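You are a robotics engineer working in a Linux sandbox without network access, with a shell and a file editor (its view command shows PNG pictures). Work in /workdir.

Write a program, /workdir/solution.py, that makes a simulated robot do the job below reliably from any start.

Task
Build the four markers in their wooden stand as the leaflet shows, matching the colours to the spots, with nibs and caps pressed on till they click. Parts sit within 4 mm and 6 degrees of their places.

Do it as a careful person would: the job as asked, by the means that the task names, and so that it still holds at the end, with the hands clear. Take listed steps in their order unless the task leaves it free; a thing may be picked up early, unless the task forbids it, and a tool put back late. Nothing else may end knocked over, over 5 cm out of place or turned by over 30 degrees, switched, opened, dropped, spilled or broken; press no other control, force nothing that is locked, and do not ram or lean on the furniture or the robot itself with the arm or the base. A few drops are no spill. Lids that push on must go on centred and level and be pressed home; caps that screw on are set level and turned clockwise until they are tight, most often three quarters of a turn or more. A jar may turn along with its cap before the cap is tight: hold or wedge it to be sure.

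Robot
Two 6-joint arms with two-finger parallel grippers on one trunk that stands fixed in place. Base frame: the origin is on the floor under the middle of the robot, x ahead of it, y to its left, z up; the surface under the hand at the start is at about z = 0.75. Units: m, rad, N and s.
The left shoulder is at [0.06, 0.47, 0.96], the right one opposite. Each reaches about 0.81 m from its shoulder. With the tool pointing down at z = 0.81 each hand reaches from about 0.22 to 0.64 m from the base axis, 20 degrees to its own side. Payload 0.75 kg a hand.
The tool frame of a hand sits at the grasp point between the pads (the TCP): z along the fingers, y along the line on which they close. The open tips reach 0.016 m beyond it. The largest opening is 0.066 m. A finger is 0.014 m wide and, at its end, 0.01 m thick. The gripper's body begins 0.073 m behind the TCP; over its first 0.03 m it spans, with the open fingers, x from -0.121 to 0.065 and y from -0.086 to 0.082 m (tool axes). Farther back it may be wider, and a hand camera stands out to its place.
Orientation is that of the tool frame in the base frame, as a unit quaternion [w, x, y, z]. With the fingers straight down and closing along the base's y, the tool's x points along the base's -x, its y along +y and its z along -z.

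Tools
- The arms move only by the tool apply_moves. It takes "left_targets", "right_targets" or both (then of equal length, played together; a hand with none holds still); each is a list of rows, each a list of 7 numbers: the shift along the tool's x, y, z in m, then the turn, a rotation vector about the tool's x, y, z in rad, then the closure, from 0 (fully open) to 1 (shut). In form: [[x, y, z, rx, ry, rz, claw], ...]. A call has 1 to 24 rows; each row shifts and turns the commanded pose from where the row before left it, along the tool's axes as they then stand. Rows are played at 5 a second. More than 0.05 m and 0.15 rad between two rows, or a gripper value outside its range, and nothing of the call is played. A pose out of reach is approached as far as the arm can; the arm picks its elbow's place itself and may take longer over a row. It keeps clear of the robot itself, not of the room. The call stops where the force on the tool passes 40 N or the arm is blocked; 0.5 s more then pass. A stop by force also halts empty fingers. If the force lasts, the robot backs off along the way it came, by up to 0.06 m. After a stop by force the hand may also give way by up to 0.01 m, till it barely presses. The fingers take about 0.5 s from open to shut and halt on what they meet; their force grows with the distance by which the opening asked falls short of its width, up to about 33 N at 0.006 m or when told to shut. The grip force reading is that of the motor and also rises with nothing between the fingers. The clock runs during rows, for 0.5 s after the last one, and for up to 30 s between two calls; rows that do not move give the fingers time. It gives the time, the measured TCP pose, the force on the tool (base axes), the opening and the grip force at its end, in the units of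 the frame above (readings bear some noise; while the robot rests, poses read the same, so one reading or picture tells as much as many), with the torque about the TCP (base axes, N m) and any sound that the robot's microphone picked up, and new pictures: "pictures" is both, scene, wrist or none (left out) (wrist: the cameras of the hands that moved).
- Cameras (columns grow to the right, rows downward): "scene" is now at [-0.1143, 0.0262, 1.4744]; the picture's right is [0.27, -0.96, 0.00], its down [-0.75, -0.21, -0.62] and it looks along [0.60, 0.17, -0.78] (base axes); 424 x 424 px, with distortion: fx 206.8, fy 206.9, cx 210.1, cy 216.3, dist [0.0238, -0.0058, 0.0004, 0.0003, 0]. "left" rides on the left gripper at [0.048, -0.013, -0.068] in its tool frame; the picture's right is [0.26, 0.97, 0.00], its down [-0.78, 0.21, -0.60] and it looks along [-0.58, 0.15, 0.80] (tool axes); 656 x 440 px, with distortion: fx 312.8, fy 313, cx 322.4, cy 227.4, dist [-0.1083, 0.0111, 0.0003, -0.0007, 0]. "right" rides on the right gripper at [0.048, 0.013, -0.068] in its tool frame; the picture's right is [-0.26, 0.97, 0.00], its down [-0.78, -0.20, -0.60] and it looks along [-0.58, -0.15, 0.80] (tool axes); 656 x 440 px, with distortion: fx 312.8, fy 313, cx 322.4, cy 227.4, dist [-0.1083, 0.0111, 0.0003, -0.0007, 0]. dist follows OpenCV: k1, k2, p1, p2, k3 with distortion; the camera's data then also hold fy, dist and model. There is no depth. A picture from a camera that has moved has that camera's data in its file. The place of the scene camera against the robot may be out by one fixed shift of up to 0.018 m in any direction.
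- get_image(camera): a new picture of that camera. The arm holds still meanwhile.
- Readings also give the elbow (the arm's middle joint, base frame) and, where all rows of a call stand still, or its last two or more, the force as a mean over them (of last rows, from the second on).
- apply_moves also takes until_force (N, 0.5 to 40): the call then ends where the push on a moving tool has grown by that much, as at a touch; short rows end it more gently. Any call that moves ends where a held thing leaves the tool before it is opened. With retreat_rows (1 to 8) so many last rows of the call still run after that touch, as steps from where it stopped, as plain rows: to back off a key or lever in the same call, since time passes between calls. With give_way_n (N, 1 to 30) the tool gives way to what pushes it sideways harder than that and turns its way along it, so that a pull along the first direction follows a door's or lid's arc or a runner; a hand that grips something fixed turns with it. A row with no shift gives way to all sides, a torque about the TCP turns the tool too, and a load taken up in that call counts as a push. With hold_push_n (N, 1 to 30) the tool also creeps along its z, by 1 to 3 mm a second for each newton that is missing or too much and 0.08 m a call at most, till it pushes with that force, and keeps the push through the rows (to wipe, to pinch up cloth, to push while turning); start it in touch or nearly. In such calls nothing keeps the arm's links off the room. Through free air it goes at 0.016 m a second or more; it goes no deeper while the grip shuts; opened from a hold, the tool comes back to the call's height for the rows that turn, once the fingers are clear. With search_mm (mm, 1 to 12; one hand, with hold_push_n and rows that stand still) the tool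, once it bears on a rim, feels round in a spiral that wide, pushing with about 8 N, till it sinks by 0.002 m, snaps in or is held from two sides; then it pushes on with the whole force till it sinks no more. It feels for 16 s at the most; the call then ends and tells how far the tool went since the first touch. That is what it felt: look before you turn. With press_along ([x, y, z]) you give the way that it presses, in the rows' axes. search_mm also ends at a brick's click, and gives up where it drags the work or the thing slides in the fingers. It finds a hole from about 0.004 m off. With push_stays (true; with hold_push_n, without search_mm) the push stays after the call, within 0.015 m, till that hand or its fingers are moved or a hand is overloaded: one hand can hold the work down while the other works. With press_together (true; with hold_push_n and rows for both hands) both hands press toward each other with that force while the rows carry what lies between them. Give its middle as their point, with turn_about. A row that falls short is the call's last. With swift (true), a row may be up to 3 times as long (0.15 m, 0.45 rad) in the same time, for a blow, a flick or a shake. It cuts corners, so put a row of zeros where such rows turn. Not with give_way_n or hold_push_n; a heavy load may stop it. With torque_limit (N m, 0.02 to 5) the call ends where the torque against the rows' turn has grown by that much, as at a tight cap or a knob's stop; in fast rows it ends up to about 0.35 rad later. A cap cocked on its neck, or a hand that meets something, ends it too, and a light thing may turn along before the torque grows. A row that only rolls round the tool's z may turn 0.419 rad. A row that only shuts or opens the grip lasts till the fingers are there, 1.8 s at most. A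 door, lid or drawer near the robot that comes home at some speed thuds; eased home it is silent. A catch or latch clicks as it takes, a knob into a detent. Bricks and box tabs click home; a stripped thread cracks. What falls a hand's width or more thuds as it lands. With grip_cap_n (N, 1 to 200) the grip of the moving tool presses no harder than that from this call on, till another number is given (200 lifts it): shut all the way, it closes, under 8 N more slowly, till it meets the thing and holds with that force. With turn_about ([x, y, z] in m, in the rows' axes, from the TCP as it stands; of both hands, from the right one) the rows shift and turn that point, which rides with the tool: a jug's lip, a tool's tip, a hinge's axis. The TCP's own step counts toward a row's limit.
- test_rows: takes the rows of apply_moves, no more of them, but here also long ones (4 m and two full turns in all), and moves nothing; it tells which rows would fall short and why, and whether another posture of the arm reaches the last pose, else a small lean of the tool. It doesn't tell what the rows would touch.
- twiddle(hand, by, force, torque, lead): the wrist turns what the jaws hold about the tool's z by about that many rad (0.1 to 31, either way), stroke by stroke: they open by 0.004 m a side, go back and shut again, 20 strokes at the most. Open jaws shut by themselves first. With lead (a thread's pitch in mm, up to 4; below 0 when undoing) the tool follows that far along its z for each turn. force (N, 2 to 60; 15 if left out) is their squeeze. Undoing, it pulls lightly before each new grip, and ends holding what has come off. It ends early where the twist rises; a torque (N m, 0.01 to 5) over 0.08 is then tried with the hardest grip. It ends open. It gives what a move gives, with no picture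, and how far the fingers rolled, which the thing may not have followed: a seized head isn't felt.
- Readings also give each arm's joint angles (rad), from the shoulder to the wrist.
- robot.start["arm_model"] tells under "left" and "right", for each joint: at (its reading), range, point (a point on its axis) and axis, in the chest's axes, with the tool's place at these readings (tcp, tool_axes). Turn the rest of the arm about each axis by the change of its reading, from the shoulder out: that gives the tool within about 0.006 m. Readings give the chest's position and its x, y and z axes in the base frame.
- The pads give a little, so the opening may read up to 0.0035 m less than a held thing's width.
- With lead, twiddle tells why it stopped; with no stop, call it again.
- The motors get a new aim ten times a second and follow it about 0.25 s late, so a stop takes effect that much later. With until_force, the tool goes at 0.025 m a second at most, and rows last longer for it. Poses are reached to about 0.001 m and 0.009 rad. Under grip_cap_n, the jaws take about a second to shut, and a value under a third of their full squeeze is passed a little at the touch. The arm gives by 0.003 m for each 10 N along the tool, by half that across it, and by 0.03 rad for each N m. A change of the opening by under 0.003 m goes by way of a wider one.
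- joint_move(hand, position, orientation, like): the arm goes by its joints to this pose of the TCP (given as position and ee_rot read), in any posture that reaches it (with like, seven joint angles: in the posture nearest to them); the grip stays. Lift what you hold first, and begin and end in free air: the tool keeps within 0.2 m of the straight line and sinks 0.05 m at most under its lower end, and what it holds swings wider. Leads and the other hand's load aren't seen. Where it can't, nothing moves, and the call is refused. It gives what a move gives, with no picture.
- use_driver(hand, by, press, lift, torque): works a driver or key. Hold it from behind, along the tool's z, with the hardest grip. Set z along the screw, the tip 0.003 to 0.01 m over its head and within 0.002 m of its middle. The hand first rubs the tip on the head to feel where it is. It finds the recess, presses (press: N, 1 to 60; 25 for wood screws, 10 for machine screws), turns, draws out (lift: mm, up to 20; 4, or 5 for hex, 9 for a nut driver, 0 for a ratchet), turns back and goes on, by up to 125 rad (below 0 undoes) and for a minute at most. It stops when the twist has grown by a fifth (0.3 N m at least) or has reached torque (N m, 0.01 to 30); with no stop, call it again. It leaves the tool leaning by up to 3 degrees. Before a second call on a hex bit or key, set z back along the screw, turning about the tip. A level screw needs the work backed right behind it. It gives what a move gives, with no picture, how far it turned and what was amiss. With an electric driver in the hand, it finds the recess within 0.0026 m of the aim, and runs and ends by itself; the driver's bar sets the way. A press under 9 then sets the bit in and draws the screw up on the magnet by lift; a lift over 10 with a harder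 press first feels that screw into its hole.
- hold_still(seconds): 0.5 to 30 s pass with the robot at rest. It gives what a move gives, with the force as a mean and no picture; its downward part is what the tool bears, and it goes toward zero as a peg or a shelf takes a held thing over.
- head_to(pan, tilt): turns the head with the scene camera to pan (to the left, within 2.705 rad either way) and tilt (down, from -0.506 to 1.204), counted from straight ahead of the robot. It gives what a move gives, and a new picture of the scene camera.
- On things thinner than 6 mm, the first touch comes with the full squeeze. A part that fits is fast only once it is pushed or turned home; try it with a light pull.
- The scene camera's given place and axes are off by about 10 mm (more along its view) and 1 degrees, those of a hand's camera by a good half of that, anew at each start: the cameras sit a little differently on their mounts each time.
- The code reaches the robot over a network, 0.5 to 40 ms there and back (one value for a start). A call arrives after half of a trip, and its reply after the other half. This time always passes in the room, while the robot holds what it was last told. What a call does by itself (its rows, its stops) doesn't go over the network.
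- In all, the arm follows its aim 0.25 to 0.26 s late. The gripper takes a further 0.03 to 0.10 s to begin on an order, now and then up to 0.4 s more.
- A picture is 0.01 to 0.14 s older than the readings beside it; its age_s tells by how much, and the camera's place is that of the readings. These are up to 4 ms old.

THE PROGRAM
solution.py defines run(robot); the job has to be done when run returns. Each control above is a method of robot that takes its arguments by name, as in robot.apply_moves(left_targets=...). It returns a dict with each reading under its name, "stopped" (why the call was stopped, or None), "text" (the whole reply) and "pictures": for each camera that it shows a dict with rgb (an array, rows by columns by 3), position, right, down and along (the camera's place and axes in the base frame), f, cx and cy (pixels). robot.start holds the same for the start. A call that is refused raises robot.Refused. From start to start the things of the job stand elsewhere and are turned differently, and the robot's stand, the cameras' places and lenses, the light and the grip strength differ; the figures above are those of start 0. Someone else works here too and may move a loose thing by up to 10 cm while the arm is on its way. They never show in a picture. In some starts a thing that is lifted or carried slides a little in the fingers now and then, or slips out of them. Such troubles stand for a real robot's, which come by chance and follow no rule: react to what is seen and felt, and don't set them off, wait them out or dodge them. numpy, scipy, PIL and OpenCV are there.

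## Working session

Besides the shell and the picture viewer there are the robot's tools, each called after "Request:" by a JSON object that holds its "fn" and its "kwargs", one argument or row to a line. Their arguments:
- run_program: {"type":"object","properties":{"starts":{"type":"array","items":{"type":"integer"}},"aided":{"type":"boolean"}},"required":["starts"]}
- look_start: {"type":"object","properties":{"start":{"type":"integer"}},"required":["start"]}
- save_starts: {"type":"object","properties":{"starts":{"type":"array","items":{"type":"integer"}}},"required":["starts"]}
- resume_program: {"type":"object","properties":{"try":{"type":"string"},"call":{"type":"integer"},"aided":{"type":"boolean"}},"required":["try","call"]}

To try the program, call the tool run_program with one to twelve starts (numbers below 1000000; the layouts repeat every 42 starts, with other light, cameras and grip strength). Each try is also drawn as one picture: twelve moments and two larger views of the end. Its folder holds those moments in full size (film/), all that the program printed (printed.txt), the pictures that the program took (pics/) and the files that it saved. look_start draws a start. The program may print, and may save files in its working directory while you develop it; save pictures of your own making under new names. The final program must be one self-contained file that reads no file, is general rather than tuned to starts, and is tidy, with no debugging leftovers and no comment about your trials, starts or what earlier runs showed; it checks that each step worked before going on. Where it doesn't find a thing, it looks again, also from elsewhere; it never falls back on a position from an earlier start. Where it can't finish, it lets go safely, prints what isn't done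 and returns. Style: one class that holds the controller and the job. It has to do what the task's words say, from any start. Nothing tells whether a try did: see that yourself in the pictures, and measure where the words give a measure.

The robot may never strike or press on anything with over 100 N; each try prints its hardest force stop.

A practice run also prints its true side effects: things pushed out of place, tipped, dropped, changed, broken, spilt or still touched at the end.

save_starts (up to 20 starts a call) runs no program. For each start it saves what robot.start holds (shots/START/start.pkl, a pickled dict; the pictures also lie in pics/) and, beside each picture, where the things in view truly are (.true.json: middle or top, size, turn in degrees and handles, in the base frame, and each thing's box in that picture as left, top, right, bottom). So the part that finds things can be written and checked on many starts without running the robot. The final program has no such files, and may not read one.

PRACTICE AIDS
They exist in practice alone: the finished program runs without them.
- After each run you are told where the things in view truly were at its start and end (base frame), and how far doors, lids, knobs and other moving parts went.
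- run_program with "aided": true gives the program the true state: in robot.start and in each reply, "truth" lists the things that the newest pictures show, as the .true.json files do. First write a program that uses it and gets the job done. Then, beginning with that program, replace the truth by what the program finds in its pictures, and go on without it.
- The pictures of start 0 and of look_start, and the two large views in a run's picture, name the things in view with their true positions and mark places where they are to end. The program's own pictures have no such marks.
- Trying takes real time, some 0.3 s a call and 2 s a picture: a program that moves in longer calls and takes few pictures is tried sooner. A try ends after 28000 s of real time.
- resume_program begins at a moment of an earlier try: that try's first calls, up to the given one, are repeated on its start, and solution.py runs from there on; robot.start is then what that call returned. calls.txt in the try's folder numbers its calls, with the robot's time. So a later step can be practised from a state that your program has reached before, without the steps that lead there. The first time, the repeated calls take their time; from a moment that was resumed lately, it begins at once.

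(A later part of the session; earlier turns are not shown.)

```bash
cd /workdir; cat src/a_head.py src/b_filter.py
```

```text
"""Builds the four markers of the kit in their wooden stand.

One Kalman filter holds the errors of both arms and their cameras and the pose of every thing of
the kit. It is fed by fitting the outlines of the things to the pictures of the hand cameras.
The arms are steered joint by joint, allowing for their sag and play.
"""
import math
from contextlib import suppress
from functools import cache
from itertools import islice, permutations, product
from types import SimpleNamespace

import cv2
import numpy as np
from numpy.linalg import inv, norm, solve
from scipy.spatial.distance import cdist
from scipy.spatial.transform import Rotation

MM, DEG = 1e-3, np.pi / 180
TABLE = 0.75
UP = np.array([0.0, 0.0, 1.0])


class Record(SimpleNamespace):
    """Named values; records are the same only if they are one and the same."""
    __eq__, __ne__, __hash__ = object.__eq__, object.__ne__, object.__hash__


# ---------------------------------------------------------------------------------- rigid motions


def turn(vector):
    """The rotation matrix of a rotation vector."""
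    angle = math.hypot(*vector)
    x, y, z = (float(part) / (angle or 1) for part in vector)
    s, c = math.sin(angle), math.cos(angle)
    k = 1 - c
    return np.array([[c + k * x * x, k * x * y - s * z, k * x * z + s * y],
                     [k * x * y + s * z, c + k * y * y, k * y * z - s * x],
                     [k * x * z - s * y, k * y * z + s * x, c + k * z * z]])


def pose(position=(0, 0, 0), axes=np.eye(3)):
    T = np.zeros((4, 4))
    T[:3, :3], T[:3, 3], T[3, 3] = axes, position, 1
    return T


def motion(step):
    """The pose made by a shift and a rotation vector."""
    return pose(step[:3], turn(step[3:]))


def step_between(A, B):
    """Shift and rotation vector from pose A to pose B, in the axes of A."""
    T = inv(A) @ B
    return np.r_[T[:3, 3], Rotation.from_matrix(T[:3, :3]).as_rotvec()]


def shifted(A, B):
    """Whether two poses differ by more than a plan allows for."""
    step = step_between(A, B)
    return norm(step[:3]) > 8 * MM or norm(step[3:]) > 7 * DEG


def upright(position=(0, 0, 0), yaw=0.0):
    return pose(position, turn(UP * yaw))


def raised(T, height):
    return pose(UP * height) @ T


def yaw_of(T):
    return np.arctan2(T[1, 0] - T[0, 1], T[0, 0] + T[1, 1])


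def apply(T, points):
    """Points in the base of one pose, or of each of a stack of poses."""
    moved = np.asarray(points) @ np.swapaxes(T[..., :3, :3], -1, -2)
    return moved + (T[:3, 3] if T.ndim == 2 else T[..., None, :3, 3])


def adjoint(T):
    R = T[:3, :3]
    return np.block([[R, np.cross(T[:3, 3], R.T).T], [np.zeros((3, 3)), R]])


def tool_axes(yaw, tilt):
    """Fingers down, swung forward by tilt with the camera below them, then turned by yaw."""
    return turn(UP * yaw) @ turn([0, np.pi - tilt, 0])


def ramp(x, zero, one):
    return np.clip((x - zero) / (one - zero), 0, 1)


# --------------------------------------------------------------------------------------- the arms

SHOULDER = {"left": np.array([0.06, 0.47, 0.96]), "right": np.array([0.06, -0.47, 0.96])}
PARKED = {"left": pose([0.3, 0.56, 1.06], tool_axes(0.3, 0.2)),
          "right": pose([0.3, -0.56, 1.06], tool_axes(-0.3, 0.2))}
JOINT_SIGNS = {"left": np.array([-1, 1, 1, -1, 1, -1]), "right": np.ones(6)}
CAMERA_MOUNT = {"left": [0.0474, -0.0127, -0.0682, -0.5438, -0.4179, 1.2641],
                "right": [0.0474, 0.0127, -0.0682, -0.4481, -0.5825, 1.7593]}
JOINT_RANGE = np.array([[-3.05, -1.81, 0.035, -3.05, -1.83, -3.05],
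                        [3.05, 1.22, 3.1, 3.05, 2.19, 3.05]])
JOINT_AXES = np.eye(3)[[2, 1, 1, 2, 1, 2]]
JOINT_LEVERS = np.array([0.81, 0.81, 0.5, 0.2, 0.2, 0])
UPPER_ARM, FOREARM, HAND = np.array([0.06, 0, 0.3]), 0.3, 0.1997
FULL_OPENING, ARM_BERTH, LEAST_BEND, WRIST_BEND = 66 * MM, 25 * MM, 0.35, 0.25
DRIFT = np.array([1.2, 1.2, 1.5, 2, 2, 2]) * 1e-3


def chain(side, q):
    """The tool's pose, each joint's axis and a point on it, and the weight's lever about it."""
    R, place, axes, points = np.eye(3), SHOULDER[side], [], []
    for axis, angle, link in zip(JOINT_AXES, q, (0 * UP, UPPER_ARM, FOREARM * UP, 0 * UP, 0 * UP, HAND * UP)):
        R = R @ turn(axis * angle)
        axes.append(R @ axis)
        points.append(place)
        place = place + R @ link
    axes, points = np.array(axes), np.array(points)
    masses = ((1.2, points[2], 2), (1.0, points[3], 3), (0.9, place - 0.1 * R[:, 2] - 0.01 * R[:, 0], 6))
    levers = sum(kg * (at - points) * (np.arange(6) < joints)[:, None] for kg, at, joints in masses)
    load = levers[:, 0] * axes[:, 1] - levers[:, 1] * axes[:, 0]
    return Record(T=pose(place, R), axes=axes, points=points, load=load)


def joints_for(side, T, near=np.zeros(6)):
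    """The joint angles for tool poses, in the wrist posture closest to near; NaN out of reach."""
    x, y, z = np.moveaxis(T[..., :3, 3] - HAND * T[..., :3, 2] - SHOULDER[side], -1, 0)
    upper, kink = norm(UPPER_ARM), np.arctan2(UPPER_ARM[0], UPPER_ARM[2])
    cosine = (x * x + y * y + z * z - upper ** 2 - FOREARM ** 2) / (2 * upper * FOREARM)
    elbow, waist = np.arccos(np.where(abs(cosine) < 1, cosine, np.nan)), np.arctan2(y, x)
    lean = np.arctan2(np.hypot(x, y), z) - np.arctan2(FOREARM * np.sin(elbow), upper + FOREARM * cosine)
    sin, cos, sin0, cos0 = np.sin(lean + elbow), np.cos(lean + elbow), np.sin(waist), np.cos(waist)
    forearm = np.stack([cos * cos0, cos * sin0, -sin, -sin0, cos0, 0 * sin, sin * cos0, sin * sin0, cos], -1)
    M = np.moveaxis(forearm.reshape(*T.shape[:-2], 3, 3) @ T[..., :3, :3], (-2, -1), (0, 1))
    one, other = (np.stack([waist, lean - kink, elbow + kink, np.arctan2(s * M[1, 2], s * M[0, 2]),
                            s * np.arccos(np.clip(M[2, 2], -1, 1)), np.arctan2(s * M[2, 1], -s * M[2, 0])], -1)
                  for s in (1, -1))
    return np.where((norm(one - near, axis=-1) <= norm(other - near, axis=-1))[..., None], one, other)


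def joints_along(side, start, end, near=np.zeros(6)):
    """The joint angles at end, after a straight shift from start that keeps the tool's axes."""
    for T in np.linspace(start, end, 6):
        near = joints_for(side, T, near)
    return near


def route(start, end):
    """Joint waypoints, none far from the last. The forearm rolls only while the wrist is bent."""
    def bent(q, sign):
        return np.r_[q[:4], sign * max(sign * q[4], WRIST_BEND), q[5]]

    last = np.copysign(1, end[4])
    first = last if abs(start[4]) < WRIST_BEND else np.sign(start[4])
    stops = [start, bent(start, first), bent(end, last), end]
    if first != last:
        middle = start + (end - start) * start[4] / (start[4] - end[4])
        stops[2:2] = [bent(middle, first), bent(middle, last)]
    return [q for a, b in zip(stops, stops[1:]) if abs(b - a).max() > 1e-6
            for q in np.linspace(a, b, 2 + int(abs(b - a).max() / 1.1))[1:]] or [end]


def gap_to_body(points):
    """Distances to the robot's deck and to the feet of its shoulders."""
    x, y, z = np.moveaxis(points, -1, 0)
    shoulder = np.hypot(x - SHOULDER["left"][0], abs(y) - SHOULDER["left"][1])
    return np.minimum(*(np.hypot(beside.clip(0), above.clip(0))
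                        for beside, above in ((x - 0.19, z - 0.84), (shoulder - 0.125, z - 0.9))))


def joint_lag(load, heading):
    """How far each joint comes to rest beyond its command: sag by weight, less friction."""
    sag = np.array([0, 1.5, 0, 0, -1, 0]) + np.array([0, 22, 8, 100, 75, 0]) * load
    friction = np.array([2.7, 7.5, 5.5, 4, 4, 5.5]) + np.array([0, 12, 3.5, 25, 25, 0]) * abs(load)
    return (sag - heading * friction) * 1e-3


# ----------------------------------------------------------------------------------------- shapes

ORANGE, PURPLE, GREEN, BLUE, VIVID, WOOD, DARK, WHITE, OWN, SHADE = range(10)
COLOUR_NAMES = ("orange", "purple", "green", "blue")
AROUND = np.array([[np.cos(a), np.sin(a)] for a in (np.arange(32) + 0.5) * np.pi / 16])


def ring(z, half_x, half_y=None, corner=None):
    """A rounded rectangle at height z, or a circle."""
    half_y, corner = half_y or half_x, corner or half_x
    outline = np.sign(AROUND) * [half_x - corner, half_y - corner] + 1.002 * corner * AROUND
    return np.c_[outline, np.full(len(AROUND), z)]


def edge_samples(start, end, normals, colours):
    """Rows of point, direction, the normals and colours of the faces on both sides, and length."""
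    length = norm(end - start)
    count = int(np.ceil(length / (3 * MM)))
    return [[*(start + (k + 0.5) / count * (end - start)), *(end - start) / length,
             *normals[0], *normals[1], *colours, length / count] for k in range(count)]


def loft(*levels):
    """A shape through outlines in mm, each given with the colour of the faces above it."""
    V = np.array([outline for outline, _ in levels], float) * MM
    colours = [levels[0][1]] + [colour for _, colour in levels]
    before = np.roll(V, 1, axis=1)
    sides = np.cross((V - before)[1:] + (V - before)[:-1], np.diff(V + before, axis=0))
    sides /= norm(sides, axis=2, keepdims=True)
    flat = np.tile(UP, (1, V.shape[1], 1))
    N = np.concatenate([-flat, sides, flat])
    edges, solids = [], []
    for k, outline in enumerate(V):
        height = V[k + 1, 0, 2] - outline[0, 2] if k + 1 < len(V) else 0
        for j, corner in enumerate(outline):
            edges += edge_samples(before[k, j], corner, N[k:k + 2, j], colours[k:k + 2])
            if height > 1.5 * MM:
                edges += edge_samples(V[k + 1, j], corner, N[k + 1, [j, (j + 1) % len(outline)]],
                                      2 * [colours[k + 1]])
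        if height > 2.5 * MM:
            walls = np.c_[sides[k], np.sum(sides[k] * outline, 1)][::1 if len(outline) < 8 else 2]
            solids.append(np.vstack([walls, [*UP, V[k + 1, 0, 2]], [*-UP, -outline[0, 2]]]))
    low, high = V.min((0, 1)), V.max((0, 1))
    return Record(edges=np.array(edges), solids=solids, middle=(low + high) / 2, radius=norm(high - low) / 2)


def wooden_block(half_x, half_y, height):
    """Its sides merge with their shadow, so only the outline of its top is fitted."""
    return loft((ring(0, half_x, half_y, 3.3), SHADE), (ring(height - 0.4, half_x, half_y, 3.3), WOOD),
                (ring(height, half_x - 0.4, half_y - 0.4, 2.9), WOOD))


def stand_shape():
    shape = wooden_block(110, 37.5, 36)
    square = np.array([[1, 1, 0], [1, -1, 0], [-1, -1, 0], [-1, 1, 0]]) * 10.5 * MM
    for places, rim, colours in ((SPOTS, ring(0.1, 8.95) * MM, (WOOD, VIVID)), (HOLES, square, (SHADE, WOOD))):
        for place, (start, end) in product(places, zip(np.roll(rim, 1, axis=0), rim)):
            shape.edges = np.vstack([shape.edges, edge_samples(place + start, place + end, (UP, UP), colours)])
    return shape


def finger_shape(sign):
    """A finger with its tip on y = 0; only the flanks near the tip are exact enough to be fitted."""
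    levels = []
    for z, back, front, inner, outer in FINGER_SECTIONS:
        corners = np.array([[front, inner, z], [front, outer, z], [back, outer, z], [back, inner, z]])
        levels.append(((corners * [1, sign, 1])[::sign], DARK))
    shape = loft(*levels)
    shape.edges = shape.edges[shape.edges[:, 2] > -18 * MM]
    return shape


def palm_shape():
    return loft((ring(-260, 38, 38, 10), DARK), (ring(-140, 38, 38, 10), DARK),
                (ring(-140, 95, 87, 60) - [27, 0, 0], DARK), (ring(-73, 95, 87, 60) - [27, 0, 0], DARK))


FINGER_SECTIONS = ((-68, -28, 30, 4, 26), (-48, -26, 32, 4.5, 26), (-34, -20, 17.5, 4.7, 23),
                   (-19, -14.0, 14.0, 3.25, 16.3), (15, -2.0, 7.9, 0, 1.5))
SPOTS = np.array([[x, -21.5, 36] for x in (-81, -27, 27, 81)]) * MM
HOLES = np.array([[x, 8, 36] for x in (-81, -27, 27, 81)]) * MM
RACK_TOP, TRAY_FLOOR, MAT_LENGTH = 24.7 * MM, 15 * MM, 0.72
RACK_COLUMNS = np.array([-75, -25, 25, 75]) * MM
RACK_ROWS = {"cap": (-60 * MM, 20 * MM), "nib": (0, 20 * MM), "cartridge": (60 * MM, 5 * MM)}
SHAPES = {
    "stand": stand_shape(),
    "rack": wooden_block(79.8, 94.8, RACK_TOP / MM),
    "leaflet": loft((ring(0, 2, 213, 1), WHITE), (ring(312, 2, 213, 1), WHITE)),
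    "barrel": loft((ring(0, 9.4, 9.4, 3.1), OWN), (ring(0.5, 9.9, 9.9, 3.6), OWN),
                   (ring(51.8, 9.9, 9.9, 3.6), WHITE), (ring(66, 9.9, 9.9, 3.6), OWN),
                   (ring(79.8, 9.9, 9.9, 3.6), OWN), (ring(79.8, 7.35), OWN), (ring(87, 7.35), OWN),
                   (ring(88, 6.35), OWN)),
    "cartridge": loft((ring(0, 3), OWN), (ring(1.9, 4.9), OWN), (ring(92.1, 4.9), OWN), (ring(94, 3), OWN)),
    "nib": loft((ring(0, 10.05), DARK), (ring(25.7, 10.05), DARK), (ring(25.7, 6.3), DARK), (ring(36, 6.3), DARK),
                (ring(44.2, 2.9), WHITE), (ring(49, 2.5), WHITE), (ring(54, 0.6), WHITE)),
    "cap": loft((ring(0, 9.9), OWN), (ring(36, 9.9), OWN), (ring(38, 7.9), OWN)),
}

LENGTH = {"barrel": 88 * MM, "cartridge": 94 * MM, "nib": 54 * MM, "cap": 38 * MM}
RADIUS = {"barrel": 10 * MM, "cartridge": 5 * MM, "nib": 10 * MM, "cap": 10 * MM}
COLOUR_BAND = {"barrel": 52 * MM, "cartridge": 94 * MM, "nib": 36 * MM, "cap": 38 * MM}


def probes(kind):
    """Points of a thing with the colour that they should show (weight > 0) or should not."""
    if kind == "stand":
        rows = [(*spot, VIVID, 4) for spot in SPOTS]
        rows += [(x * MM, y * MM, 36 * MM, WOOD, 1) for x in (-102, -54, 0, 54, 102) for y in (-25, 0, 25)]
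        rows += [(x * MM, y * MM, 0, WOOD, -1) for x, y in product((-130, 0, 130), (-60, 0, 60)) if x or y]
    elif kind == "leaflet":
        rows = [(0, y * MM, z * MM, WHITE, 1) for y in range(-200, 201, 40) for z in (14, 24)]
        rows += [(0, y * MM, z * MM, WHITE, -1) for y in range(-200, 201, 40) for z in (-4, -14)]
        rows += [(0, sign * y * MM, z * MM, WHITE, weight) for sign in (-1, 1) for z in (20, 60)
                 for y, weight in ((180, 1), (205, 1), (222, -1), (245, -1))]
    elif kind == "rack":
        rows = [(RACK_ROWS[part][0], y, z * MM, colour, 3) for y in RACK_COLUMNS for part, z, colour in
                (("cap", 48, VIVID), ("nib", 42, DARK), ("cartridge", 65, VIVID))]
        rows += [(x * MM, y * MM, 25 * MM, WOOD, 1) for x in (-70, -30, 30) for y in (-50, 0, 50)]
    else:
        band, wide = COLOUR_BAND[kind], RADIUS[kind] + 7 * MM
        rows = [(0, 0, z, OWN, 2) for z in np.linspace(0.12, 0.88, 5) * band]
        rows += [(x, 0, z, OWN, -1) for x in (-wide, wide) for z in (0.2 * band, 0.8 * band)]
        rows += {"barrel": [(0, 0, 59 * MM, WHITE, 2), (0, 0, 75 * MM, OWN, 2)],
                 "nib": [(0, 0, 48 * MM, WHITE, 2)]}.get(kind, [])
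    return np.array(rows)


def laid(kind, middle, yaw):
    """The pose of a part that lies with its middle at a point."""
    return upright(middle, yaw) @ motion([0, 0, 0, np.pi / 2, 0, 0]) @ pose(-LENGTH[kind] / 2 * UP)


def top_of(part):
    return max(apply(part.T, [0 * UP, LENGTH[part.kind] * UP])[:, 2]) + RADIUS[part.kind] * (abs(part.T[2, 2]) < 0.5)


def rides_on(frame, other):
< truncated lines 320-468 >
... thing, things) for thing in group]
    for edges, thing in zip(members, group):
        edges.points = apply(inv(group[0].T) @ thing.T, edges.points)
    return Record(**{key: np.concatenate([vars(edges)[key] for edges in members]) for key in vars(members[0])})


def find_edges(view, edges, reach):
    """Adds, for each outline point, the four best steps of colour across it within reach pixels."""
    offsets = np.arange(-reach - 3, reach + 3.1, 0.5)
    across = edges.pixels[:, None] + offsets[:, None] * edges.normals[:, None]
    along = (edges.normals[:, ::-1] * [1, -1])[:, None]
    profile = sum(sample(view.image, across + k * along) for k in (-1, 0, 1)) / 3
    slope = norm(profile[:, 2:] - profile[:, :-2], axis=2)
    fit = np.zeros(across.shape[:2])
    for colour in set(edges.colours):
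        fit[edges.colours == colour] = sample(view.maps[colour], across[edges.colours == colour])
    before, peak, after = slope[:, 4:-6], slope[:, 5:-5], slope[:, 6:-4]
    bright = profile.max(2) + 0.01
    alike = np.where(edges.colours[:, None] == WOOD, ramp(bright[:, 10:-2] / bright[:, 2:-10], 0.75, 0.92), 1)
    score = (((peak >= before) & (peak > after)) * peak ** 2 / (peak ** 2 + 0.04 ** 2)
             * (0.03 + 0.97 * fit[:, 2:-10]) * (1 - 0.85 * fit[:, 10:-2] * alike))
    where = offsets[6:-6] + np.clip(0.25 * (before - after) / np.minimum(before - 2 * peak + after, -1e-9), -1, 1)
    best = np.argsort(-score, axis=1)[:, :4]
    edges.found, edges.score = np.take_along_axis(where, best, 1), np.take_along_axis(score, best, 1)


def edge_errors(view, seen, edges, blur):
    """Distance to the found edges, its weight, and its change with a step of the thing."""
    points = apply(seen, edges.points)
    pixels = project(view, points)
    gain = np.stack([np.sum((project(view, points + 1e-5 * axis) - pixels) * edges.normals, 1) * 1e5
                     for axis in seen[:3, :3].T], 1)
    errors = edges.found - np.sum((pixels - edges.pixels) * edges.normals, 1)[:, None]
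    weights = edges.score * np.exp(-0.5 * (errors / blur) ** 2)
    total = weights.sum(1)
    return (np.sum(weights * errors, 1) / (total + 1e-9), total / (total + 0.1),
            np.c_[gain, np.cross(edges.points, gain)])


GOOD_FIT, SURE_FIT = 0.5, 0.62


def spread(shift, tilt, lift=None, spin=None):
    """Standard deviations of a pose, from mm and degrees."""
    return np.r_[np.array([shift, shift, shift if lift is None else lift]) * MM,
                 np.array([tilt, tilt, tilt if spin is None else spin]) * DEG]


# How exactly parts sit in their seats.
IN_RACK, IN_STAND, ON_BARREL = spread(0.4, 0.6, 0.1, 0), spread(0.4, 0.15, 0.3, 1), spread(0.2, 0.1, 0.4, 0)

# Ways to hold a part: tilt of the fingers against its axis in degrees, then height on the part and
# distance beyond the TCP in mm.
GRIPS = {
    "barrel": [*product((60, 70, 80, 90), (46, 58, 69), [8]), *product((20, 35, 50), [69], [2]), (115, 46, 8)],
    "cartridge": [*product((15, 25, 35, 45, 55), (70, 84), [2]), *product((60, 75, 90, 115), [66], [13])],
    "nib": [*product((15, 25, 35, 45, 55), [23], [2]), *product((60, 75, 90, 115), [17], [8])],
    "cap": [*product((15, 25, 35, 45, 55), [25], [2]), *product((60, 75, 90, 115), [22], [8])],
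}
# How much wider than a part the fingers may open, and what that costs a plan.
FINGER_ROOM = ((16 * MM, 0), (10 * MM, 0.15), (7 * MM, 0.33), (4 * MM, 3))
# How high in mm over its seat a part may be let go, once the seat guides it.
DROPS = {"barrel": (0, 8, 16), "cartridge": (18, 28, 42), "nib": (0,), "cap": (0,)}
PRESSED = ("nib", "cap")
LIFT = {"barrel": 45 * MM, "cartridge": 30 * MM, "nib": 25 * MM, "cap": 25 * MM}
# Heights in mm of each part's lower end: in a finished marker, where it meets a tight fit on its way
# there, and where it first meets anything.
SEATS = {"barrel": (8, 36, 36), "cartridge": (8, 88, 88), "nib": (80, 88, 102), "cap": (105.7, 134, 134)}
NO_PLAN = Record(merit=-np.inf)


def best_of(plans):
    return max([NO_PLAN, *plans], key=lambda plan: plan.merit)


class Setback(Exception):
    """A step that did not work out."""


class MarkerBuilder:
    """Sees the kit, steers both arms and builds the markers."""

    def __init__(self, robot):
        self.robot, self.reply, self.clicked = robot, robot.start, False
        self.setbacks, self.dice = (Setback, robot.Refused), np.random.default_rng(0)
        self.forget()

    def forget(self):
        """Starts with no knowledge but the last readings."""
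        self.state, self.covariance = np.zeros(0), np.zeros((0, 0))
        self.frames, self.parts, self.calibrated, self.caution = [], [], False, 1
        self.mat = self.stand = self.rack = self.tray = self.leaflet = self.hole_colours = None
        self.arms = [self.add_arm(side) for side in SHOULDER]
        self.read(self.reply)
        for arm in self.arms:
            arm.command = self.command_for(arm, arm.q)

    # ---------------------------------------------------------------------------------- the filter

    def add_slots(self, deviations):
        """Adds unknowns to the filter and returns their places in its state."""
        slots = len(self.state) + np.arange(len(deviations))
        self.state = np.pad(self.state, (0, len(slots)))
        self.covariance = np.pad(self.covariance, (0, len(slots)))
        self.covariance[slots, slots] = np.square(deviations)
        return slots

    def add_frame(self, kind, parent, base, deviations, shape=None, colour=VIVID):
        """Adds a rigid thing whose pose on its parent is base, give or take the deviations."""
        frame = Record(kind=kind, parent=parent, base=base, slots=self.add_slots(deviations), T=None,
                       shape=shape, colour=colour, lost=False, seen=None)
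        self.frames.append(frame)
        return frame

    def add_arm(self, side):
        """Adds an arm with unknown joint errors, its camera and its hand."""
        arm = Record(kind="arm", side=side, parent=None, shape=None, held=None, T=None, q=np.zeros(6),
                     command=None, heading=np.zeros(6), trim=np.zeros((2, 6)), opening=FULL_OPENING, width=0,
                     offsets=self.add_slots([0.02, 0.015, 0.015, 0.04, 0.04, 0.06]),
                     flex=self.add_slots([0, 0.006, 0.012, 0.05, 0.05, 0]), drift=self.add_slots(DRIFT))
        self.frames.append(arm)
        arm.camera = self.add_frame("camera", arm, motion(CAMERA_MOUNT[side]), spread(3.6, 0.3, 6, 0.4))
        arm.fingers = [self.add_frame("finger", arm, pose(), spread(0.15, 0.1), finger_shape(sign), DARK)
                       for sign in (1, -1)]
        arm.palm = self.add_frame("palm", arm, pose(), np.zeros(6), palm_shape())
        return arm

    def joint_error(self, arm, load):
        """True joint angles less their readings."""
        return self.state[arm.offsets] + self.state[arm.flex] * load + self.state[arm.drift]

    def refresh(self):
        """Works out every frame's pose T in the base frame."""
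        def locate(frame):
            if frame.T is None:
                step = self.state[frame.slots]
                frame.T = frame.base @ motion(step) if step.any() else frame.base.copy()
                if frame.parent:
                    frame.T = locate(frame.parent) @ frame.T
            return frame.T

        for frame in self.frames:
            frame.T = None
        for arm in self.arms:
            arm.chain = chain(arm.side, arm.q + self.joint_error(arm, arm.load))
            arm.T = arm.chain.T
        for frame in self.frames:
            locate(frame)

    def sensitivity(self, frame):
        """The twist of a frame, about the base's origin, for each entry of the state."""
        if frame is None:
            return np.zeros((6, len(self.state)))
        J = self.sensitivity(frame.parent)
        if frame.kind == "arm":
            screws = np.c_[np.cross(frame.chain.points, frame.chain.axes), frame.chain.axes].T
            J[:, frame.offsets], J[:, frame.drift], J[:, frame.flex] = screws, screws, screws * frame.load
        else:
            J[:, frame.slots] = adjoint(frame.T)
        return J

    def relative_sensitivity(self, frame, other):
        return adjoint(inv(frame.T)) @ (self.sensitivity(frame) - self.sensitivity(other))

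    def absorb(self, H, information):
        """Shrinks the covariance by a measurement that the state has already followed."""
        PH = self.covariance @ H.T
        self.covariance -= PH @ solve(np.eye(len(H)) + information @ H @ PH, information) @ PH.T
        self.covariance = (self.covariance + self.covariance.T) / 2
        for frame in self.frames:
            if frame.kind != "arm":
                frame.base = frame.base @ motion(self.state[frame.slots])
                self.state[frame.slots] = 0

    def loosen(self, thing, deviations, about=None):
        """Allows for a thing having moved, along and about its own axes or those of a given pose."""
        M = deviations * (np.eye(6) if about is None else adjoint(inv(thing.T) @ about))
        self.covariance[np.ix_(thing.slots, thing.slots)] += M @ M.T

    def put(self, thing, parent, base, deviations):
        """Forgets where a thing was and sets it anew on a parent frame; deviations in the base's axes."""
        thing.parent, thing.base, thing.lost = parent, base, False
        self.covariance[thing.slots, :] = self.covariance[:, thing.slots] = 0
        self.refresh()
        self.loosen(thing, deviations, pose(thing.T[:3, 3]))

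    def read(self, reply):
        """Takes in the readings; the errors that no model explains fade as a joint travels."""
        self.reply = reply
        self.clicked |= any(word in str(reply.get("heard")) for word in ("snap", "click"))
        for arm in self.arms:
            q = np.delete(reply[arm.side + "_joint angles"], 2) * JOINT_SIGNS[arm.side]
            kept = np.exp(-abs(q - arm.q) / 0.3 - 0.1 * (abs(q - arm.q) > 1e-3))
            self.state[arm.drift] *= kept
            self.covariance[arm.drift, :] *= kept[:, None]
            self.covariance[:, arm.drift] *= kept
            self.covariance[arm.drift, arm.drift] += (1 - kept ** 2) * DRIFT ** 2
            width = reply[arm.side + "_width"]
            for finger, sign in zip(arm.fingers, (1, -1)):
                finger.base[1, 3] += sign * (width - arm.width) / 2
            arm.q, arm.load, arm.width = q, chain(arm.side, q).load, width
        self.refresh()

    # -------------------------------------------------------------------------------------- seeing

    def solids(self):
        return [frame for frame in self.frames if frame.shape and not frame.lost]

    def doubt(self, thing, camera):
        """The standard deviation, across the line of sight, of where a camera expects a thing."""
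        H, sight = self.relative_sensitivity(thing, camera)[:3], (inv(thing.T) @ camera.T)[:3, 3]
        H = np.cross(sight / norm(sight), H.T).T
        return np.sqrt(np.linalg.eigvalsh(H @ self.covariance @ H.T)[-1])

    def wrong_colours(self, view, screens):
        """How many more of the spots and barrels show a wrong colour than their own.

        The stand's outline alone also fits a hole off.
        """
        points, colours = list(apply(self.stand.T, SPOTS + MM * UP)), list(self.hole_colours)
        for barrel in self.parts[:4]:
            if barrel.parent is self.stand:
                toward = (view.camera.T[:3, 3] - barrel.T[:3, 3]) * [1, 1, 0]
                points.append(apply(barrel.T, 46 * MM * UP) + 13 * MM * toward / norm(toward))
                colours.append(barrel.colour)
        own, vivid, wood = (self.colour_at(view, np.array(points), shown, screens) for shown in (colours, VIVID, WOOD))
        return max(np.sum((own < 0.3) & (np.maximum(vivid, wood) > 0.7)) - np.sum(own > 0.3), 0)

    def buried(self, thing):
        """Whether a loose part would have its middle inside something else."""
        loose = thing in self.parts and thing.parent is None
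        return loose and self.clearance(np.r_[thing.shape.middle, 0][None], thing.T, [thing]) < MM

    def match(self, view, thing, least=GOOD_FIT, guess=None):
        """Fits a thing's outline to a picture, from a guessed pose if given, and keeps a good fit.

        Returns the share of the outline that was found, or None if too little of it is in view.
        """
        camera, before = view.camera, self.state.copy()
        screens = [solid for solid in self.solids() if solid is not camera.parent.palm]
        blur, share = None, None
        if guess is not None:
            H = self.relative_sensitivity(thing, camera)
            PH = self.covariance @ H.T
            self.state = before + PH @ solve(H @ PH + np.diag(spread(1, 1) ** 2), step_between(thing.T, guess))
            self.refresh()
            blur = 20
        while blur is None or blur > 0.8:
            # Up to the last round, the parts that a thing bears help to hold it on course.
            borne = [part for part in self.parts if part.parent is thing and (blur or 0) > 1.6]
            edges = group_edges(view, camera.T, [thing, *borne], screens)
            if edges.length.sum() < 40:
                share = None
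                break
            H = self.relative_sensitivity(thing, camera)
            PH = self.covariance @ H.T
            S = H @ PH
            if blur is None:
                edges.found = edges.score = np.zeros((len(edges.points), 1))
                J = edge_errors(view, inv(camera.T) @ thing.T, edges, 1)[2]
                blur = np.clip(3 * np.sqrt(np.percentile(np.sum(J @ S * J, 1), 98)), 3, 26)
                continue
            blur = max(blur / 2, 0.8)
            find_edges(view, edges, int(2.5 * blur) + 2)
            for _ in range(3):
                error, weight, J = edge_errors(view, inv(camera.T) @ thing.T, edges, blur)
                share = np.average(weight, weights=edges.length)
                weight = weight * np.minimum(edges.length / 6, 1) / blur ** 2
                # The outline may look wider or narrower as a whole, and no model is exact.
                common = J.T @ weight / (weight.sum() + 1 / 0.25 ** 2)
                A = J.T @ (J * weight[:, None]) - np.outer(common, J.T @ weight)
                b = J.T @ (weight * error) - common * (weight @ error)
                damping = inv(np.eye(6) + A * spread(0.1, 0.05) ** 2)
                A, b = damping @ A, damping @ b
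                dual = solve(np.eye(6) + A @ S, b + A @ H @ (self.state - before))
                self.state = before + PH @ dual
                self.refresh()
        if share is not None and (dual @ S @ dual > 30 or self.buried(thing)):
            share = 0.0
        if share and thing is self.stand and self.hole_colours:
            share /= 2 ** self.wrong_colours(view, screens)
        if share is not None and share >= least:
            self.absorb(H, A)
        else:
            self.state = before
            self.refresh()
        return share
```

```bash
cd /workdir; sed -n 318,506p src/a_head.py | head -160
```

```text
def rides_on(frame, other):
    return frame is other or frame is not None and rides_on(frame.parent, other)


def name_of(thing):
    return f"{COLOUR_NAMES[thing.colour]} {thing.kind}" if thing.colour < VIVID else thing.kind


def make_seat(parent, base, hole=None, gate=0, entry=0, drops=(0,)):
    """A place for a part. Over it lie: a tight fit at gate, a first touch at entry, heights to let go."""
    return Record(parent=parent, base=base, hole=hole, gate=gate, entry=entry, drops=drops)


def seat_pose(seat):
    return seat.parent.T @ seat.base if seat.parent else seat.base


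def part_balls(kind):
    radius = RADIUS[kind]
    return np.array([(0, 0, z, radius) for z in np.linspace(radius, LENGTH[kind] - radius, 7)])


@cache
def gripper_balls(side, opening):
    """Balls (x, y, z, radius) in the tool's frame that cover the hand."""
    sections, balls = np.array(FINGER_SECTIONS, float), []
    for z in (13, 8, 3, -3, -10, -19, -30, -42, -55):
        back, front, inner, outer = (np.interp(z, sections[:, 0], sections[:, k]) for k in range(1, 5))
        radius = max(3, (outer - inner) / 2)
        balls += [(x, sign * (opening / MM / 2 + inner + radius), z, radius)
                  for x in (back + radius, (back + front) / 2, front - radius) for sign in (1, -1)]
    camera_y = -14 if side == "left" else 14
    balls += [(52, camera_y, -76, 16), (32, camera_y, -84, 10)]
    balls += [(x, y, -93, 20) for x in (-8, 8) for y in range(-66, 67, 22)]
    balls += [(x, y, -116, 19) for x in (-104, -86) for y in (-8, 8)] + [(-55, 0, -118, 18)]
    balls += [(0, 0, z, 36) for z in (-130, -165, -200)]
    return np.array(balls) * MM


# --------------------------------------------------------------------------------------- pictures


def make_view(picture):
    """A picture with its lens and, for each pixel, how well it fits each colour."""
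    image = cv2.GaussianBlur(picture["rgb"].astype(np.float32) / 255, (0, 0), 0.6)
    hue, sat, val = cv2.split(cv2.cvtColor(image, cv2.COLOR_RGB2HSV))

    def near(centre, width):
        return ramp(abs((hue - centre + 180) % 360 - 180), width + 8, width) * ramp(val, 0.08, 0.16)

    # The mat is a paler blue than the blue parts. Bright light washes all colours out, and glossy
    # sides take on the mat's hue.
    bluish = (near(208, 16) > 0.5) & (sat > 0.08) & (val > 0.45)
    mat = np.median(sat[bluish]) if bluish.sum() > 8000 else 0.25
    rich = sat + 0.08 * ramp(val, 0.9, 1)
    shaded = 0.4 * near(270, 65) * ramp(val, 0.5, 0.4)
    sheen = 0.7 * near(140, 35) * ramp(sat, 0.14, 0.22) * ramp(val, 0.72, 0.64)
    redder = np.clip(27 + 5 * ramp(val, 0.98, 1) - hue, -9, 6) / 60
    maps = [near(20, 13) * ramp(rich + redder, 0.45, 0.55),
            np.maximum(near(297, 36) * ramp(rich, 0.2, 0.3), shaded),
            np.maximum(near(96, 24) * ramp(rich, 0.3, 0.42), sheen),
            np.maximum(near(219, 14) * ramp(sat, mat + 0.08, mat + 0.18), shaded)]
    maps += [np.max(maps, 0), near(40, 20) * ramp(rich, 0.08, 0.16) * ramp(sat, 0.65, 0.55),
             ramp(val, 0.62, 0.45) * ramp(sat * val, 0.18, 0.11), ramp(sat, 0.35, 0.18) * ramp(val, 0.35, 0.5)]
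    lens = np.array([[picture["f"], 0, picture["cx"]], [0, picture["fy"], picture["cy"]], [0, 0, 1]])
    return Record(image=image, maps=np.array(maps, np.float32), lens=lens, dist=np.array(picture["dist"], float))


def project(view, points):
    """Pixels of points given in the camera's axes."""
    x, y = np.moveaxis(points[..., :2] / np.maximum(points[..., 2:], MM), -1, 0)
    r2 = np.minimum(x * x + y * y, 3.5)
    k1, k2, p1, p2, k3 = view.dist
    gain = 1 + r2 * (k1 + r2 * (k2 + r2 * k3))
    bent = np.stack([x * gain + 2 * p1 * x * y + p2 * (r2 + 2 * x * x),
                     y * gain + 2 * p2 * x * y + p1 * (r2 + 2 * y * y)], -1)
    return bent * np.diag(view.lens)[:2] + view.lens[:2, 2]


def in_picture(view, pixels):
    return np.all((pixels > 4) & (pixels < np.array(view.image.shape[1::-1]) - 5), axis=-1)


def on_level(view, eye, pixels, z):
    """Where the rays of the pixels from the camera pose eye meet the height z."""
    flat = cv2.undistortPoints(np.array(pixels, float).reshape(-1, 1, 2), view.lens, view.dist)[:, 0]
    rays = np.c_[flat, np.ones(len(flat))] @ eye[:3, :3].T
    return eye[:3, 3] + rays * ((z - eye[2, 3]) / np.minimum(rays[:, 2:], -0.01))


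def sample(image, pixels):
    return cv2.remap(image, pixels.astype(np.float32), None, cv2.INTER_LINEAR, borderMode=cv2.BORDER_REPLICATE)


def blobs(view, colour):
    """The pixels of each patch of a colour. Dark ones are worn down, to part them from shadows."""
    mask = cv2.erode((view.maps[colour] > 0.5).astype(np.uint8), None, iterations=5 * (colour == DARK))
    _, labels, stats, _ = cv2.connectedComponentsWithStats(mask)
    patches = []
    for label, (x, y, width, height, area) in enumerate(stats):
        if label and area >= 15:
            patches.append(np.argwhere(labels[y:y + height, x:x + width] == label)[:, ::-1] + [x, y])
    return patches


def hidden(eye, points, things):
    """Which points the things hide from the place eye."""
    covered = np.zeros(len(points), bool)
    rays = points - eye
    for thing in things:
        middle = apply(thing.T, thing.shape.middle) - eye
        along = np.clip(rays @ middle / np.sum(rays * rays, 1), 0, 1)
        close = np.flatnonzero(~covered & (norm(along[:, None] * rays - middle, axis=1) < thing.shape.radius))
        if not len(close):
            continue
        start, ways = (eye - thing.T[:3, 3]) @ thing.T[:3, :3], rays[close] @ thing.T[:3, :3]
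        for walls in thing.shape.solids:
            rate = ways @ walls[:, :3].T + 1e-12
            reach = (walls[:, 3] - 0.4 * MM - walls[:, :3] @ start) / rate
            enter = np.where(rate < 0, reach, 0).max(1, initial=0)
            covered[close] |= enter < np.where(rate > 0, reach, 1).min(1, initial=1)
    return covered


def visible_edges(view, eye, thing, things):
    """The outline of a thing as the camera at pose eye should see it."""
    E, seen = thing.shape.edges, inv(eye) @ thing.T
    sight = inv(seen)[:3, 3] - E[:, :3]
    sight /= norm(sight, axis=1, keepdims=True)
    first, second = np.sum(sight * E[:, 6:9], 1), np.sum(sight * E[:, 9:12], 1)
    rim = (first > 0) != (second > 0)
    border = (first > 0.1) & (second > 0.1) & (E[:, 12] != E[:, 13])
    flipped = np.where(rim, second > 0, np.isin(E[:, 13], (OWN, VIVID)) | np.isin(E[:, 12], (WHITE, SHADE)))
    colours = np.where(flipped, E[:, 13], E[:, 12]).astype(int)
    keep = np.flatnonzero((rim | border) & (colours != SHADE))
    points = apply(seen, E[keep, :3])
    keep = keep[(points[:, 2] > 0.5 * norm(points[:, :2], axis=1)) & in_picture(view, project(view, points))]
    keep = keep[~hidden(eye[:3, 3], apply(thing.T, E[keep, :3]), things)]
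    E, flipped, colours = E[keep], flipped[keep], colours[keep]
    pixels = project(view, apply(seen, E[:, :3]))
    tangents = (project(view, apply(seen, E[:, :3] + 1e-4 * E[:, 3:6])) - pixels) * 1e4
    scale = norm(tangents, axis=1) + 1e-9
    return Record(points=E[:, :3], pixels=pixels, length=scale * E[:, 14],
                  normals=tangents[:, ::-1] * [1, -1] * (np.where(flipped, -1, 1) / scale)[:, None],
                  colours=np.where(colours == OWN, thing.colour, colours))


def group_edges(view, eye, group, things):
    """The outlines of several things as one, in the axes of the first."""
    members = [visible_edges(view, eye, thing, things) for thing in group]
    for edges, thing in zip(members, group):
        edges.points = apply(inv(group[0].T) @ thing.T, edges.points)
    return Record(**{key: np.concatenate([vars(edges)[key] for edges in members]) for key in vars(members[0])})


def find_edges(view, edges, reach):
    """Adds, for each outline point, the four best steps of colour across it within reach pixels."""
    offsets = np.arange(-reach - 3, reach + 3.1, 0.5)
    across = edges.pixels[:, None] + offsets[:, None] * edges.normals[:, None]
```

```bash
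cd /workdir; sed -n 200,249p src/b_filter.py; cat src/c_see.py
```

```text
        camera, before = view.camera, self.state.copy()
        screens = [solid for solid in self.solids() if solid is not camera.parent.palm]
        blur, share = None, None
        if guess is not None:
            H = self.relative_sensitivity(thing, camera)
            PH = self.covariance @ H.T
            self.state = before + PH @ solve(H @ PH + np.diag(spread(1, 1) ** 2), step_between(thing.T, guess))
            self.refresh()
            blur = 20
        while blur is None or blur > 0.8:
            # Up to the last round, the parts that a thing bears help to hold it on course.
            borne = [part for part in self.parts if part.parent is thing and (blur or 0) > 1.6]
            edges = group_edges(view, camera.T, [thing, *borne], screens)
            if edges.length.sum() < 40:
                share = None
                break
            H = self.relative_sensitivity(thing, camera)
            PH = self.covariance @ H.T
            S = H @ PH
            if blur is None:
                edges.found = edges.score = np.zeros((len(edges.points), 1))
                J = edge_errors(view, inv(camera.T) @ thing.T, edges, 1)[2]
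                blur = np.clip(3 * np.sqrt(np.percentile(np.sum(J @ S * J, 1), 98)), 3, 26)
                continue
            blur = max(blur / 2, 0.8)
            find_edges(view, edges, int(2.5 * blur) + 2)
            for _ in range(3):
                error, weight, J = edge_errors(view, inv(camera.T) @ thing.T, edges, blur)
                share = np.average(weight, weights=edges.length)
                weight = weight * np.minimum(edges.length / 6, 1) / blur ** 2
                # The outline may look wider or narrower as a whole, and no model is exact.
                common = J.T @ weight / (weight.sum() + 1 / 0.25 ** 2)
                A = J.T @ (J * weight[:, None]) - np.outer(common, J.T @ weight)
                b = J.T @ (weight * error) - common * (weight @ error)
                damping = inv(np.eye(6) + A * spread(0.1, 0.05) ** 2)
                A, b = damping @ A, damping @ b
                dual = solve(np.eye(6) + A @ S, b + A @ H @ (self.state - before))
                self.state = before + PH @ dual
                self.refresh()
        if share is not None and (dual @ S @ dual > 30 or self.buried(thing)):
            share = 0.0
        if share and thing is self.stand and self.hole_colours:
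            share /= 2 ** self.wrong_colours(view, screens)
        if share is not None and share >= least:
            self.absorb(H, A)
        else:
            self.state = before
            self.refresh()
        return share

    def picture(self, arm):
        view = make_view(self.robot.get_image(camera=arm.side)["pictures"][arm.side])
        view.camera = arm.camera
        return view

    def unsettle(self, thing, shift, angle):
        """Allows for a slide and a turn on the table, or between the pads, by mm and degrees."""
        if thing.parent in self.arms:
            self.loosen(thing, np.array([shift * MM, 0, shift * MM, 0, angle * DEG, 0]), thing.parent.T)
        else:
            self.loosen(thing, spread(shift, 0, 0, angle), pose(thing.T[:3, 3]))

    def rematch(self, view, thing, least):
        """Like match, for a thing that may have slid a little or swung round between the pads."""
        covariance, guess = self.covariance.copy(), None
        if thing.parent in self.arms:
            self.unsettle(thing, 6, 25)
            guess = max((thing.parent.T @ motion([0, 0, 0, 0, angle * DEG, 0]) @ thing.base
                         for angle in range(-45, 46, 15)), key=lambda T: self.match(view, thing, np.inf, T) or 0)
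        else:
            self.unsettle(thing, 8, 8)
        if (self.match(view, thing, least, guess) or 0) >= least:
            return True
        self.covariance = covariance
        return False

    def follow(self, view, thing):
        """Corrects a thing by a picture. True if it is seen, False if it is not there, else None."""
        if norm(thing.T[:3, 3] - view.camera.T[:3, 3]) > 0.48 or self.doubt(thing, view.camera) > 7 * MM:
            return None
        enough = SURE_FIT if thing.parent in self.arms else GOOD_FIT
        share = self.match(view, thing, enough)
        if share is None or share >= enough:
            return share and True
        loose = thing is not self.rack and thing.parent in (None, *self.arms)
        if loose and self.rematch(view, thing, max(GOOD_FIT + 0.05, share + 0.15)):
            return True
        if share >= GOOD_FIT:
            return bool(self.match(view, thing))
        return False if share < 0.3 else None

    def look(self, arm):
        """Takes a picture and corrects all that it shows. Each thing's seen tells the outcome."""
        view = self.picture(arm)
        for block in (self.rack, self.stand):
            block.seen = None if block.lost else self.follow(view, block)
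            if block.lost or block.seen is False or self.doubt(block, arm.camera) > 7 * MM:
                block.seen = self.find(view, block) or block.seen
        for part in self.parts:
            part.seen = None if part.lost else self.follow(view, part)
            if part.seen is False and part.parent is None and self.calibrated:
                part.seen = self.find(view, part)
        view.eye = arm.camera.T
        return view

    def colour_at(self, view, points, colours, screens=()):
        """How well the places show the colours; not a number where fingers or screens hide them."""
        local = apply(inv(view.camera.T), points)
        pixels = project(view, local)
        shown = in_picture(view, pixels) & (local[..., 2] > 0)
        shown[shown] = ~hidden(view.camera.T[:3, 3], points[shown], [*view.camera.parent.fingers, *screens])
        columns, rows = np.moveaxis(np.where(shown[..., None], pixels + 0.5, 0).astype(int), -1, 0)
        return np.where(shown, view.maps[colours, rows, columns], np.nan)

    def block_guesses(self, view, marks):
        """Poses of a block that put two of its marks on two coloured patches."""
        patches = [on_level(view, view.camera.T, patch, TABLE + marks[0, 2])
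                   for colour in range(4) for patch in blobs(view, colour)]
        centres = [patch.mean(0) for patch in patches if np.ptp(patch, axis=0).max() < 0.06]
        for (a, b), (m, n) in product(permutations(centres, 2), zip(marks, marks[1:])):
            if abs(norm(b - a) / norm(n - m) - 1) < 0.13:
                T = upright(yaw=np.arctan2(*(b - a)[1::-1]) - np.arctan2(*(n - m)[1::-1]))
                yield pose((a + b) / 2 - apply(T, (m + n) / 2), T[:3, :3])

    def resting_point(self, view, patch, height):
        """The middle of a patch, if it lies at a height over the table or over a block on it."""
        for block in (self.stand, self.rack, self.tray):
            if block and not block.lost:
                point = on_level(view, view.camera.T, patch, TABLE + 2 * block.shape.middle[2] + height).mean(0)
                if hidden(point + UP, point[None] - UP, [block])[0]:
                    return point
        return on_level(view, view.camera.T, patch, TABLE + height + (0 if self.tray else TRAY_FLOOR)).mean(0)

    def part_guesses(self, view, part):
        """Poses of a part, lying or standing, on each patch of its colour."""
        for patch in blobs(view, part.colour):
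            centre = self.resting_point(view, patch, RADIUS[part.kind])
            for yaw, share in product(np.arange(36) * 10 * DEG, (0.5, 0.2, 0.8)):
                yield laid(part.kind, centre, yaw) @ pose((LENGTH[part.kind] / 2 - share * COLOUR_BAND[part.kind]) * UP)
            facing = np.arctan2(*(centre - view.camera.T[:3, 3])[1::-1]) + 90 * DEG
            for height in np.linspace(0.3, 1, 8) * LENGTH[part.kind] if self.calibrated else ():
                foot = self.resting_point(view, patch, height) - height * UP
                yield from (upright(foot, facing + yaw * DEG) for yaw in (-30, 0, 30))

    def marks_of(self, thing):
        """The probes of a thing in its own colours; for the stand also those of what it bears."""
        marks = probes(thing.kind)
        marks[marks[:, 3] == OWN, 3] = thing.colour
        if thing is self.stand and self.hole_colours:
            marks[:4, 3] = self.hole_colours
            for part in self.parts:
                if part.hole is not None and part.kind in ("barrel", "cap"):
                    point = apply(inv(thing.T) @ part.T, (36 if part.kind == "barrel" else 25) * MM * UP)
                    marks = np.vstack([marks, [*point, part.colour, 4]])
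        return marks

    def stand_guesses(self, view):
        """Poses from pairs of spots, and those around the last pose at which the colours show best."""
        yield from self.block_guesses(view, SPOTS)
        if self.hole_colours:
            marks = self.marks_of(self.stand)
            marks = marks[marks[:, 3] < VIVID]
            shifts = np.array([pose([x, y, 0]) for x, y in product(np.arange(-120, 121, 6) * MM, repeat=2)])
            poses = np.vstack([shifts @ self.stand.T @ upright(yaw=yaw * DEG) for yaw in range(-44, 45, 4)])
            fits = self.colour_at(view, apply(poses, marks[:, :3]), marks[:, 3].astype(int))
            yield from poses[np.argsort(-np.nansum(fits, 1))[:200]]

    def find(self, view, thing):
        """Searches a whole picture for a thing. It stays as it was if it is not found."""
        if thing.kind == "stand":
            guesses = self.stand_guesses(view)
        elif thing.kind == "rack":
            guesses = self.block_guesses(view, np.array([[RACK_ROWS["cap"][0], y, 45 * MM] for y in RACK_COLUMNS]))
        else:
            guesses = self.part_guesses(view, thing)
        guesses = np.array([T for T in guesses if self.within_kit(T[:3, 3])]).reshape(-1, 4, 4)
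        sights = view.camera.T[:3, 3] - guesses[:, :3, 3]
        guesses = guesses[sights[:, 2] > 0.9 * norm(sights[:, :2], axis=1)]
        marks = self.marks_of(thing)
        points = apply(guesses, marks[:, :3])
        screens = [part for part in self.parts if not (part.lost or rides_on(part, thing))]
        fits = self.colour_at(view, points, marks[:, 3].astype(int), screens)
        scores = np.nansum((2 * fits - 1) * marks[:, 4], 1) / abs(marks[:, 4]).sum()
        shown = np.isfinite(fits[:, marks[:, 4] > 0]).mean(1)
        if thing in self.parts:
            least_shown, least_score = 0.9, 0.5
        else:
            least_shown, least_score = (0.45, 0.3) if self.calibrated else (0.75, 0.5)
        likely = []
        for k in np.argsort(-scores):
            if scores[k] > least_score and shown[k] > least_shown and len(likely) < 8:
                likely += [k] * all(norm(points[k] - points[j], axis=1).max() > 12 * MM for j in likely)
        kept = thing.parent, thing.base, thing.lost, self.covariance.copy()

        def attempt(k, anew, keep):
            if anew:
                lying = spread(80, 12, 15, 20) if self.calibrated else spread(80, 1, 0.7, 20)
                deviations = lying if guesses[k][2, 2] < 0.5 else spread(80, 0.05, 0.2, 20)
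                self.put(thing, None, guesses[k], deviations)
            least = 0.83 - 0.3 * scores[k]
            return (self.match(view, thing, least if keep else np.inf, guesses[k]) or 0) - least

        ways = [] if thing.lost or thing in self.parts else [False]
        for anew in ways + [True] * (not ways or thing is self.stand):
            if likely and attempt(max(likely, key=lambda k: attempt(k, anew, False)), anew, True) >= 0:
                return True
        thing.parent, thing.base, thing.lost, self.covariance = kept
        self.refresh()
        return False

    def find_mat(self, picture):
        """The corners of the kit's pale blue mat, roughly: the bluest stretch of table in the head's picture."""
        view = make_view(picture)
        bright = view.image.max(2) > 0.7 * np.percentile(view.image.max(2), 85)
        red, green, blue = cv2.split(view.image / np.median(view.image[bright], 0))
        bluish = bright & (red < green) & (green < 1.02 * blue)
        blueness = cv2.erode(bluish * (1 - red / (blue + 1e-3)), np.ones((2, 2)))
        eye = pose(picture["position"], np.c_[picture["right"], picture["down"], picture["along"]])
        x, y = np.meshgrid(np.arange(200, 800, 5) * MM, np.arange(-800, 1000, 5) * MM)
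        pixels = project(view, apply(inv(eye), np.dstack([x, y, np.full(x.shape, TABLE)])))
        blueness = sample(blueness, pixels) * in_picture(view, pixels)
        level = np.percentile(blueness, 96)
        if level < 0.04:
            raise Setback("the kit's mat was not found")
        mat = blueness > 0.65 * level
        middle = max(y[:, 0], key=lambda middle: np.sum(abs(y[mat] - middle) < MAT_LENGTH / 2))
        mat &= abs(y - middle) < MAT_LENGTH / 2 + 0.03
        return np.percentile(np.c_[x[mat], y[mat]], [2, 98], axis=0)

    def within_kit(self, point):
        """Other kits lie to both sides, and the leaflet shows pictures of this one."""
        near_mat = np.all((point[:2] > self.mat[0] - 0.12) & (point[:2] < self.mat[1] + 0.06))
        return near_mat and (self.leaflet is None or apply(inv(self.leaflet.T), point)[0] < 0)

    def find_leaflet(self, views):
        """The leaflet leans behind the kit: a white board whose foot borders on mat or wood."""
        marks, best = probes("leaflet"), np.array([self.rack.T[0, 3] + 0.15, self.stand.T[1, 3], 0])
        for view in views:
            hsv = cv2.cvtColor(view.image, cv2.COLOR_RGB2HSV)
            view.paper = (1 - 2 * ramp(hsv[..., 1], 0.08, 0.16)) * (hsv[..., 2] > 0.35)
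        for step, counts in (([12 * MM, 30 * MM, 3 * DEG], (9, 7, 4)), ([3 * MM, 8 * MM, 0.8 * DEG], (4, 4, 4))):
            places = best + np.array(list(product(*(range(-n, n + 1) for n in counts)))) * step
            poses = np.array([upright([x, y, TABLE], yaw) for x, y, yaw in places]) @ motion([0, 0, 0, 0, 0.53, 0])
            points, score = apply(poses, marks[:, :3]), 0
            for view in views:
                pixels = project(view, apply(inv(view.eye), points))
                score += (sample(view.paper, pixels) * in_picture(view, pixels)) @ marks[:, 4]
            best = places[np.argmax(score)]
        self.leaflet = self.add_frame("leaflet", None, poses[np.argmax(score)], np.zeros(6), SHAPES["leaflet"])
        self.refresh()

    def read_colours(self, view, places, needed=4):
        """Which of the four colours each of four groups of points shows, or None if too few are clear."""
        fits = np.nan_to_num([self.colour_at(view, places, colour) for colour in range(4)])
        order = max(permutations(range(4)), key=lambda order: fits[order, range(4)].sum())
        return order if np.sum(fits[order, range(4)].max(1) > 0.4) >= needed else None
```

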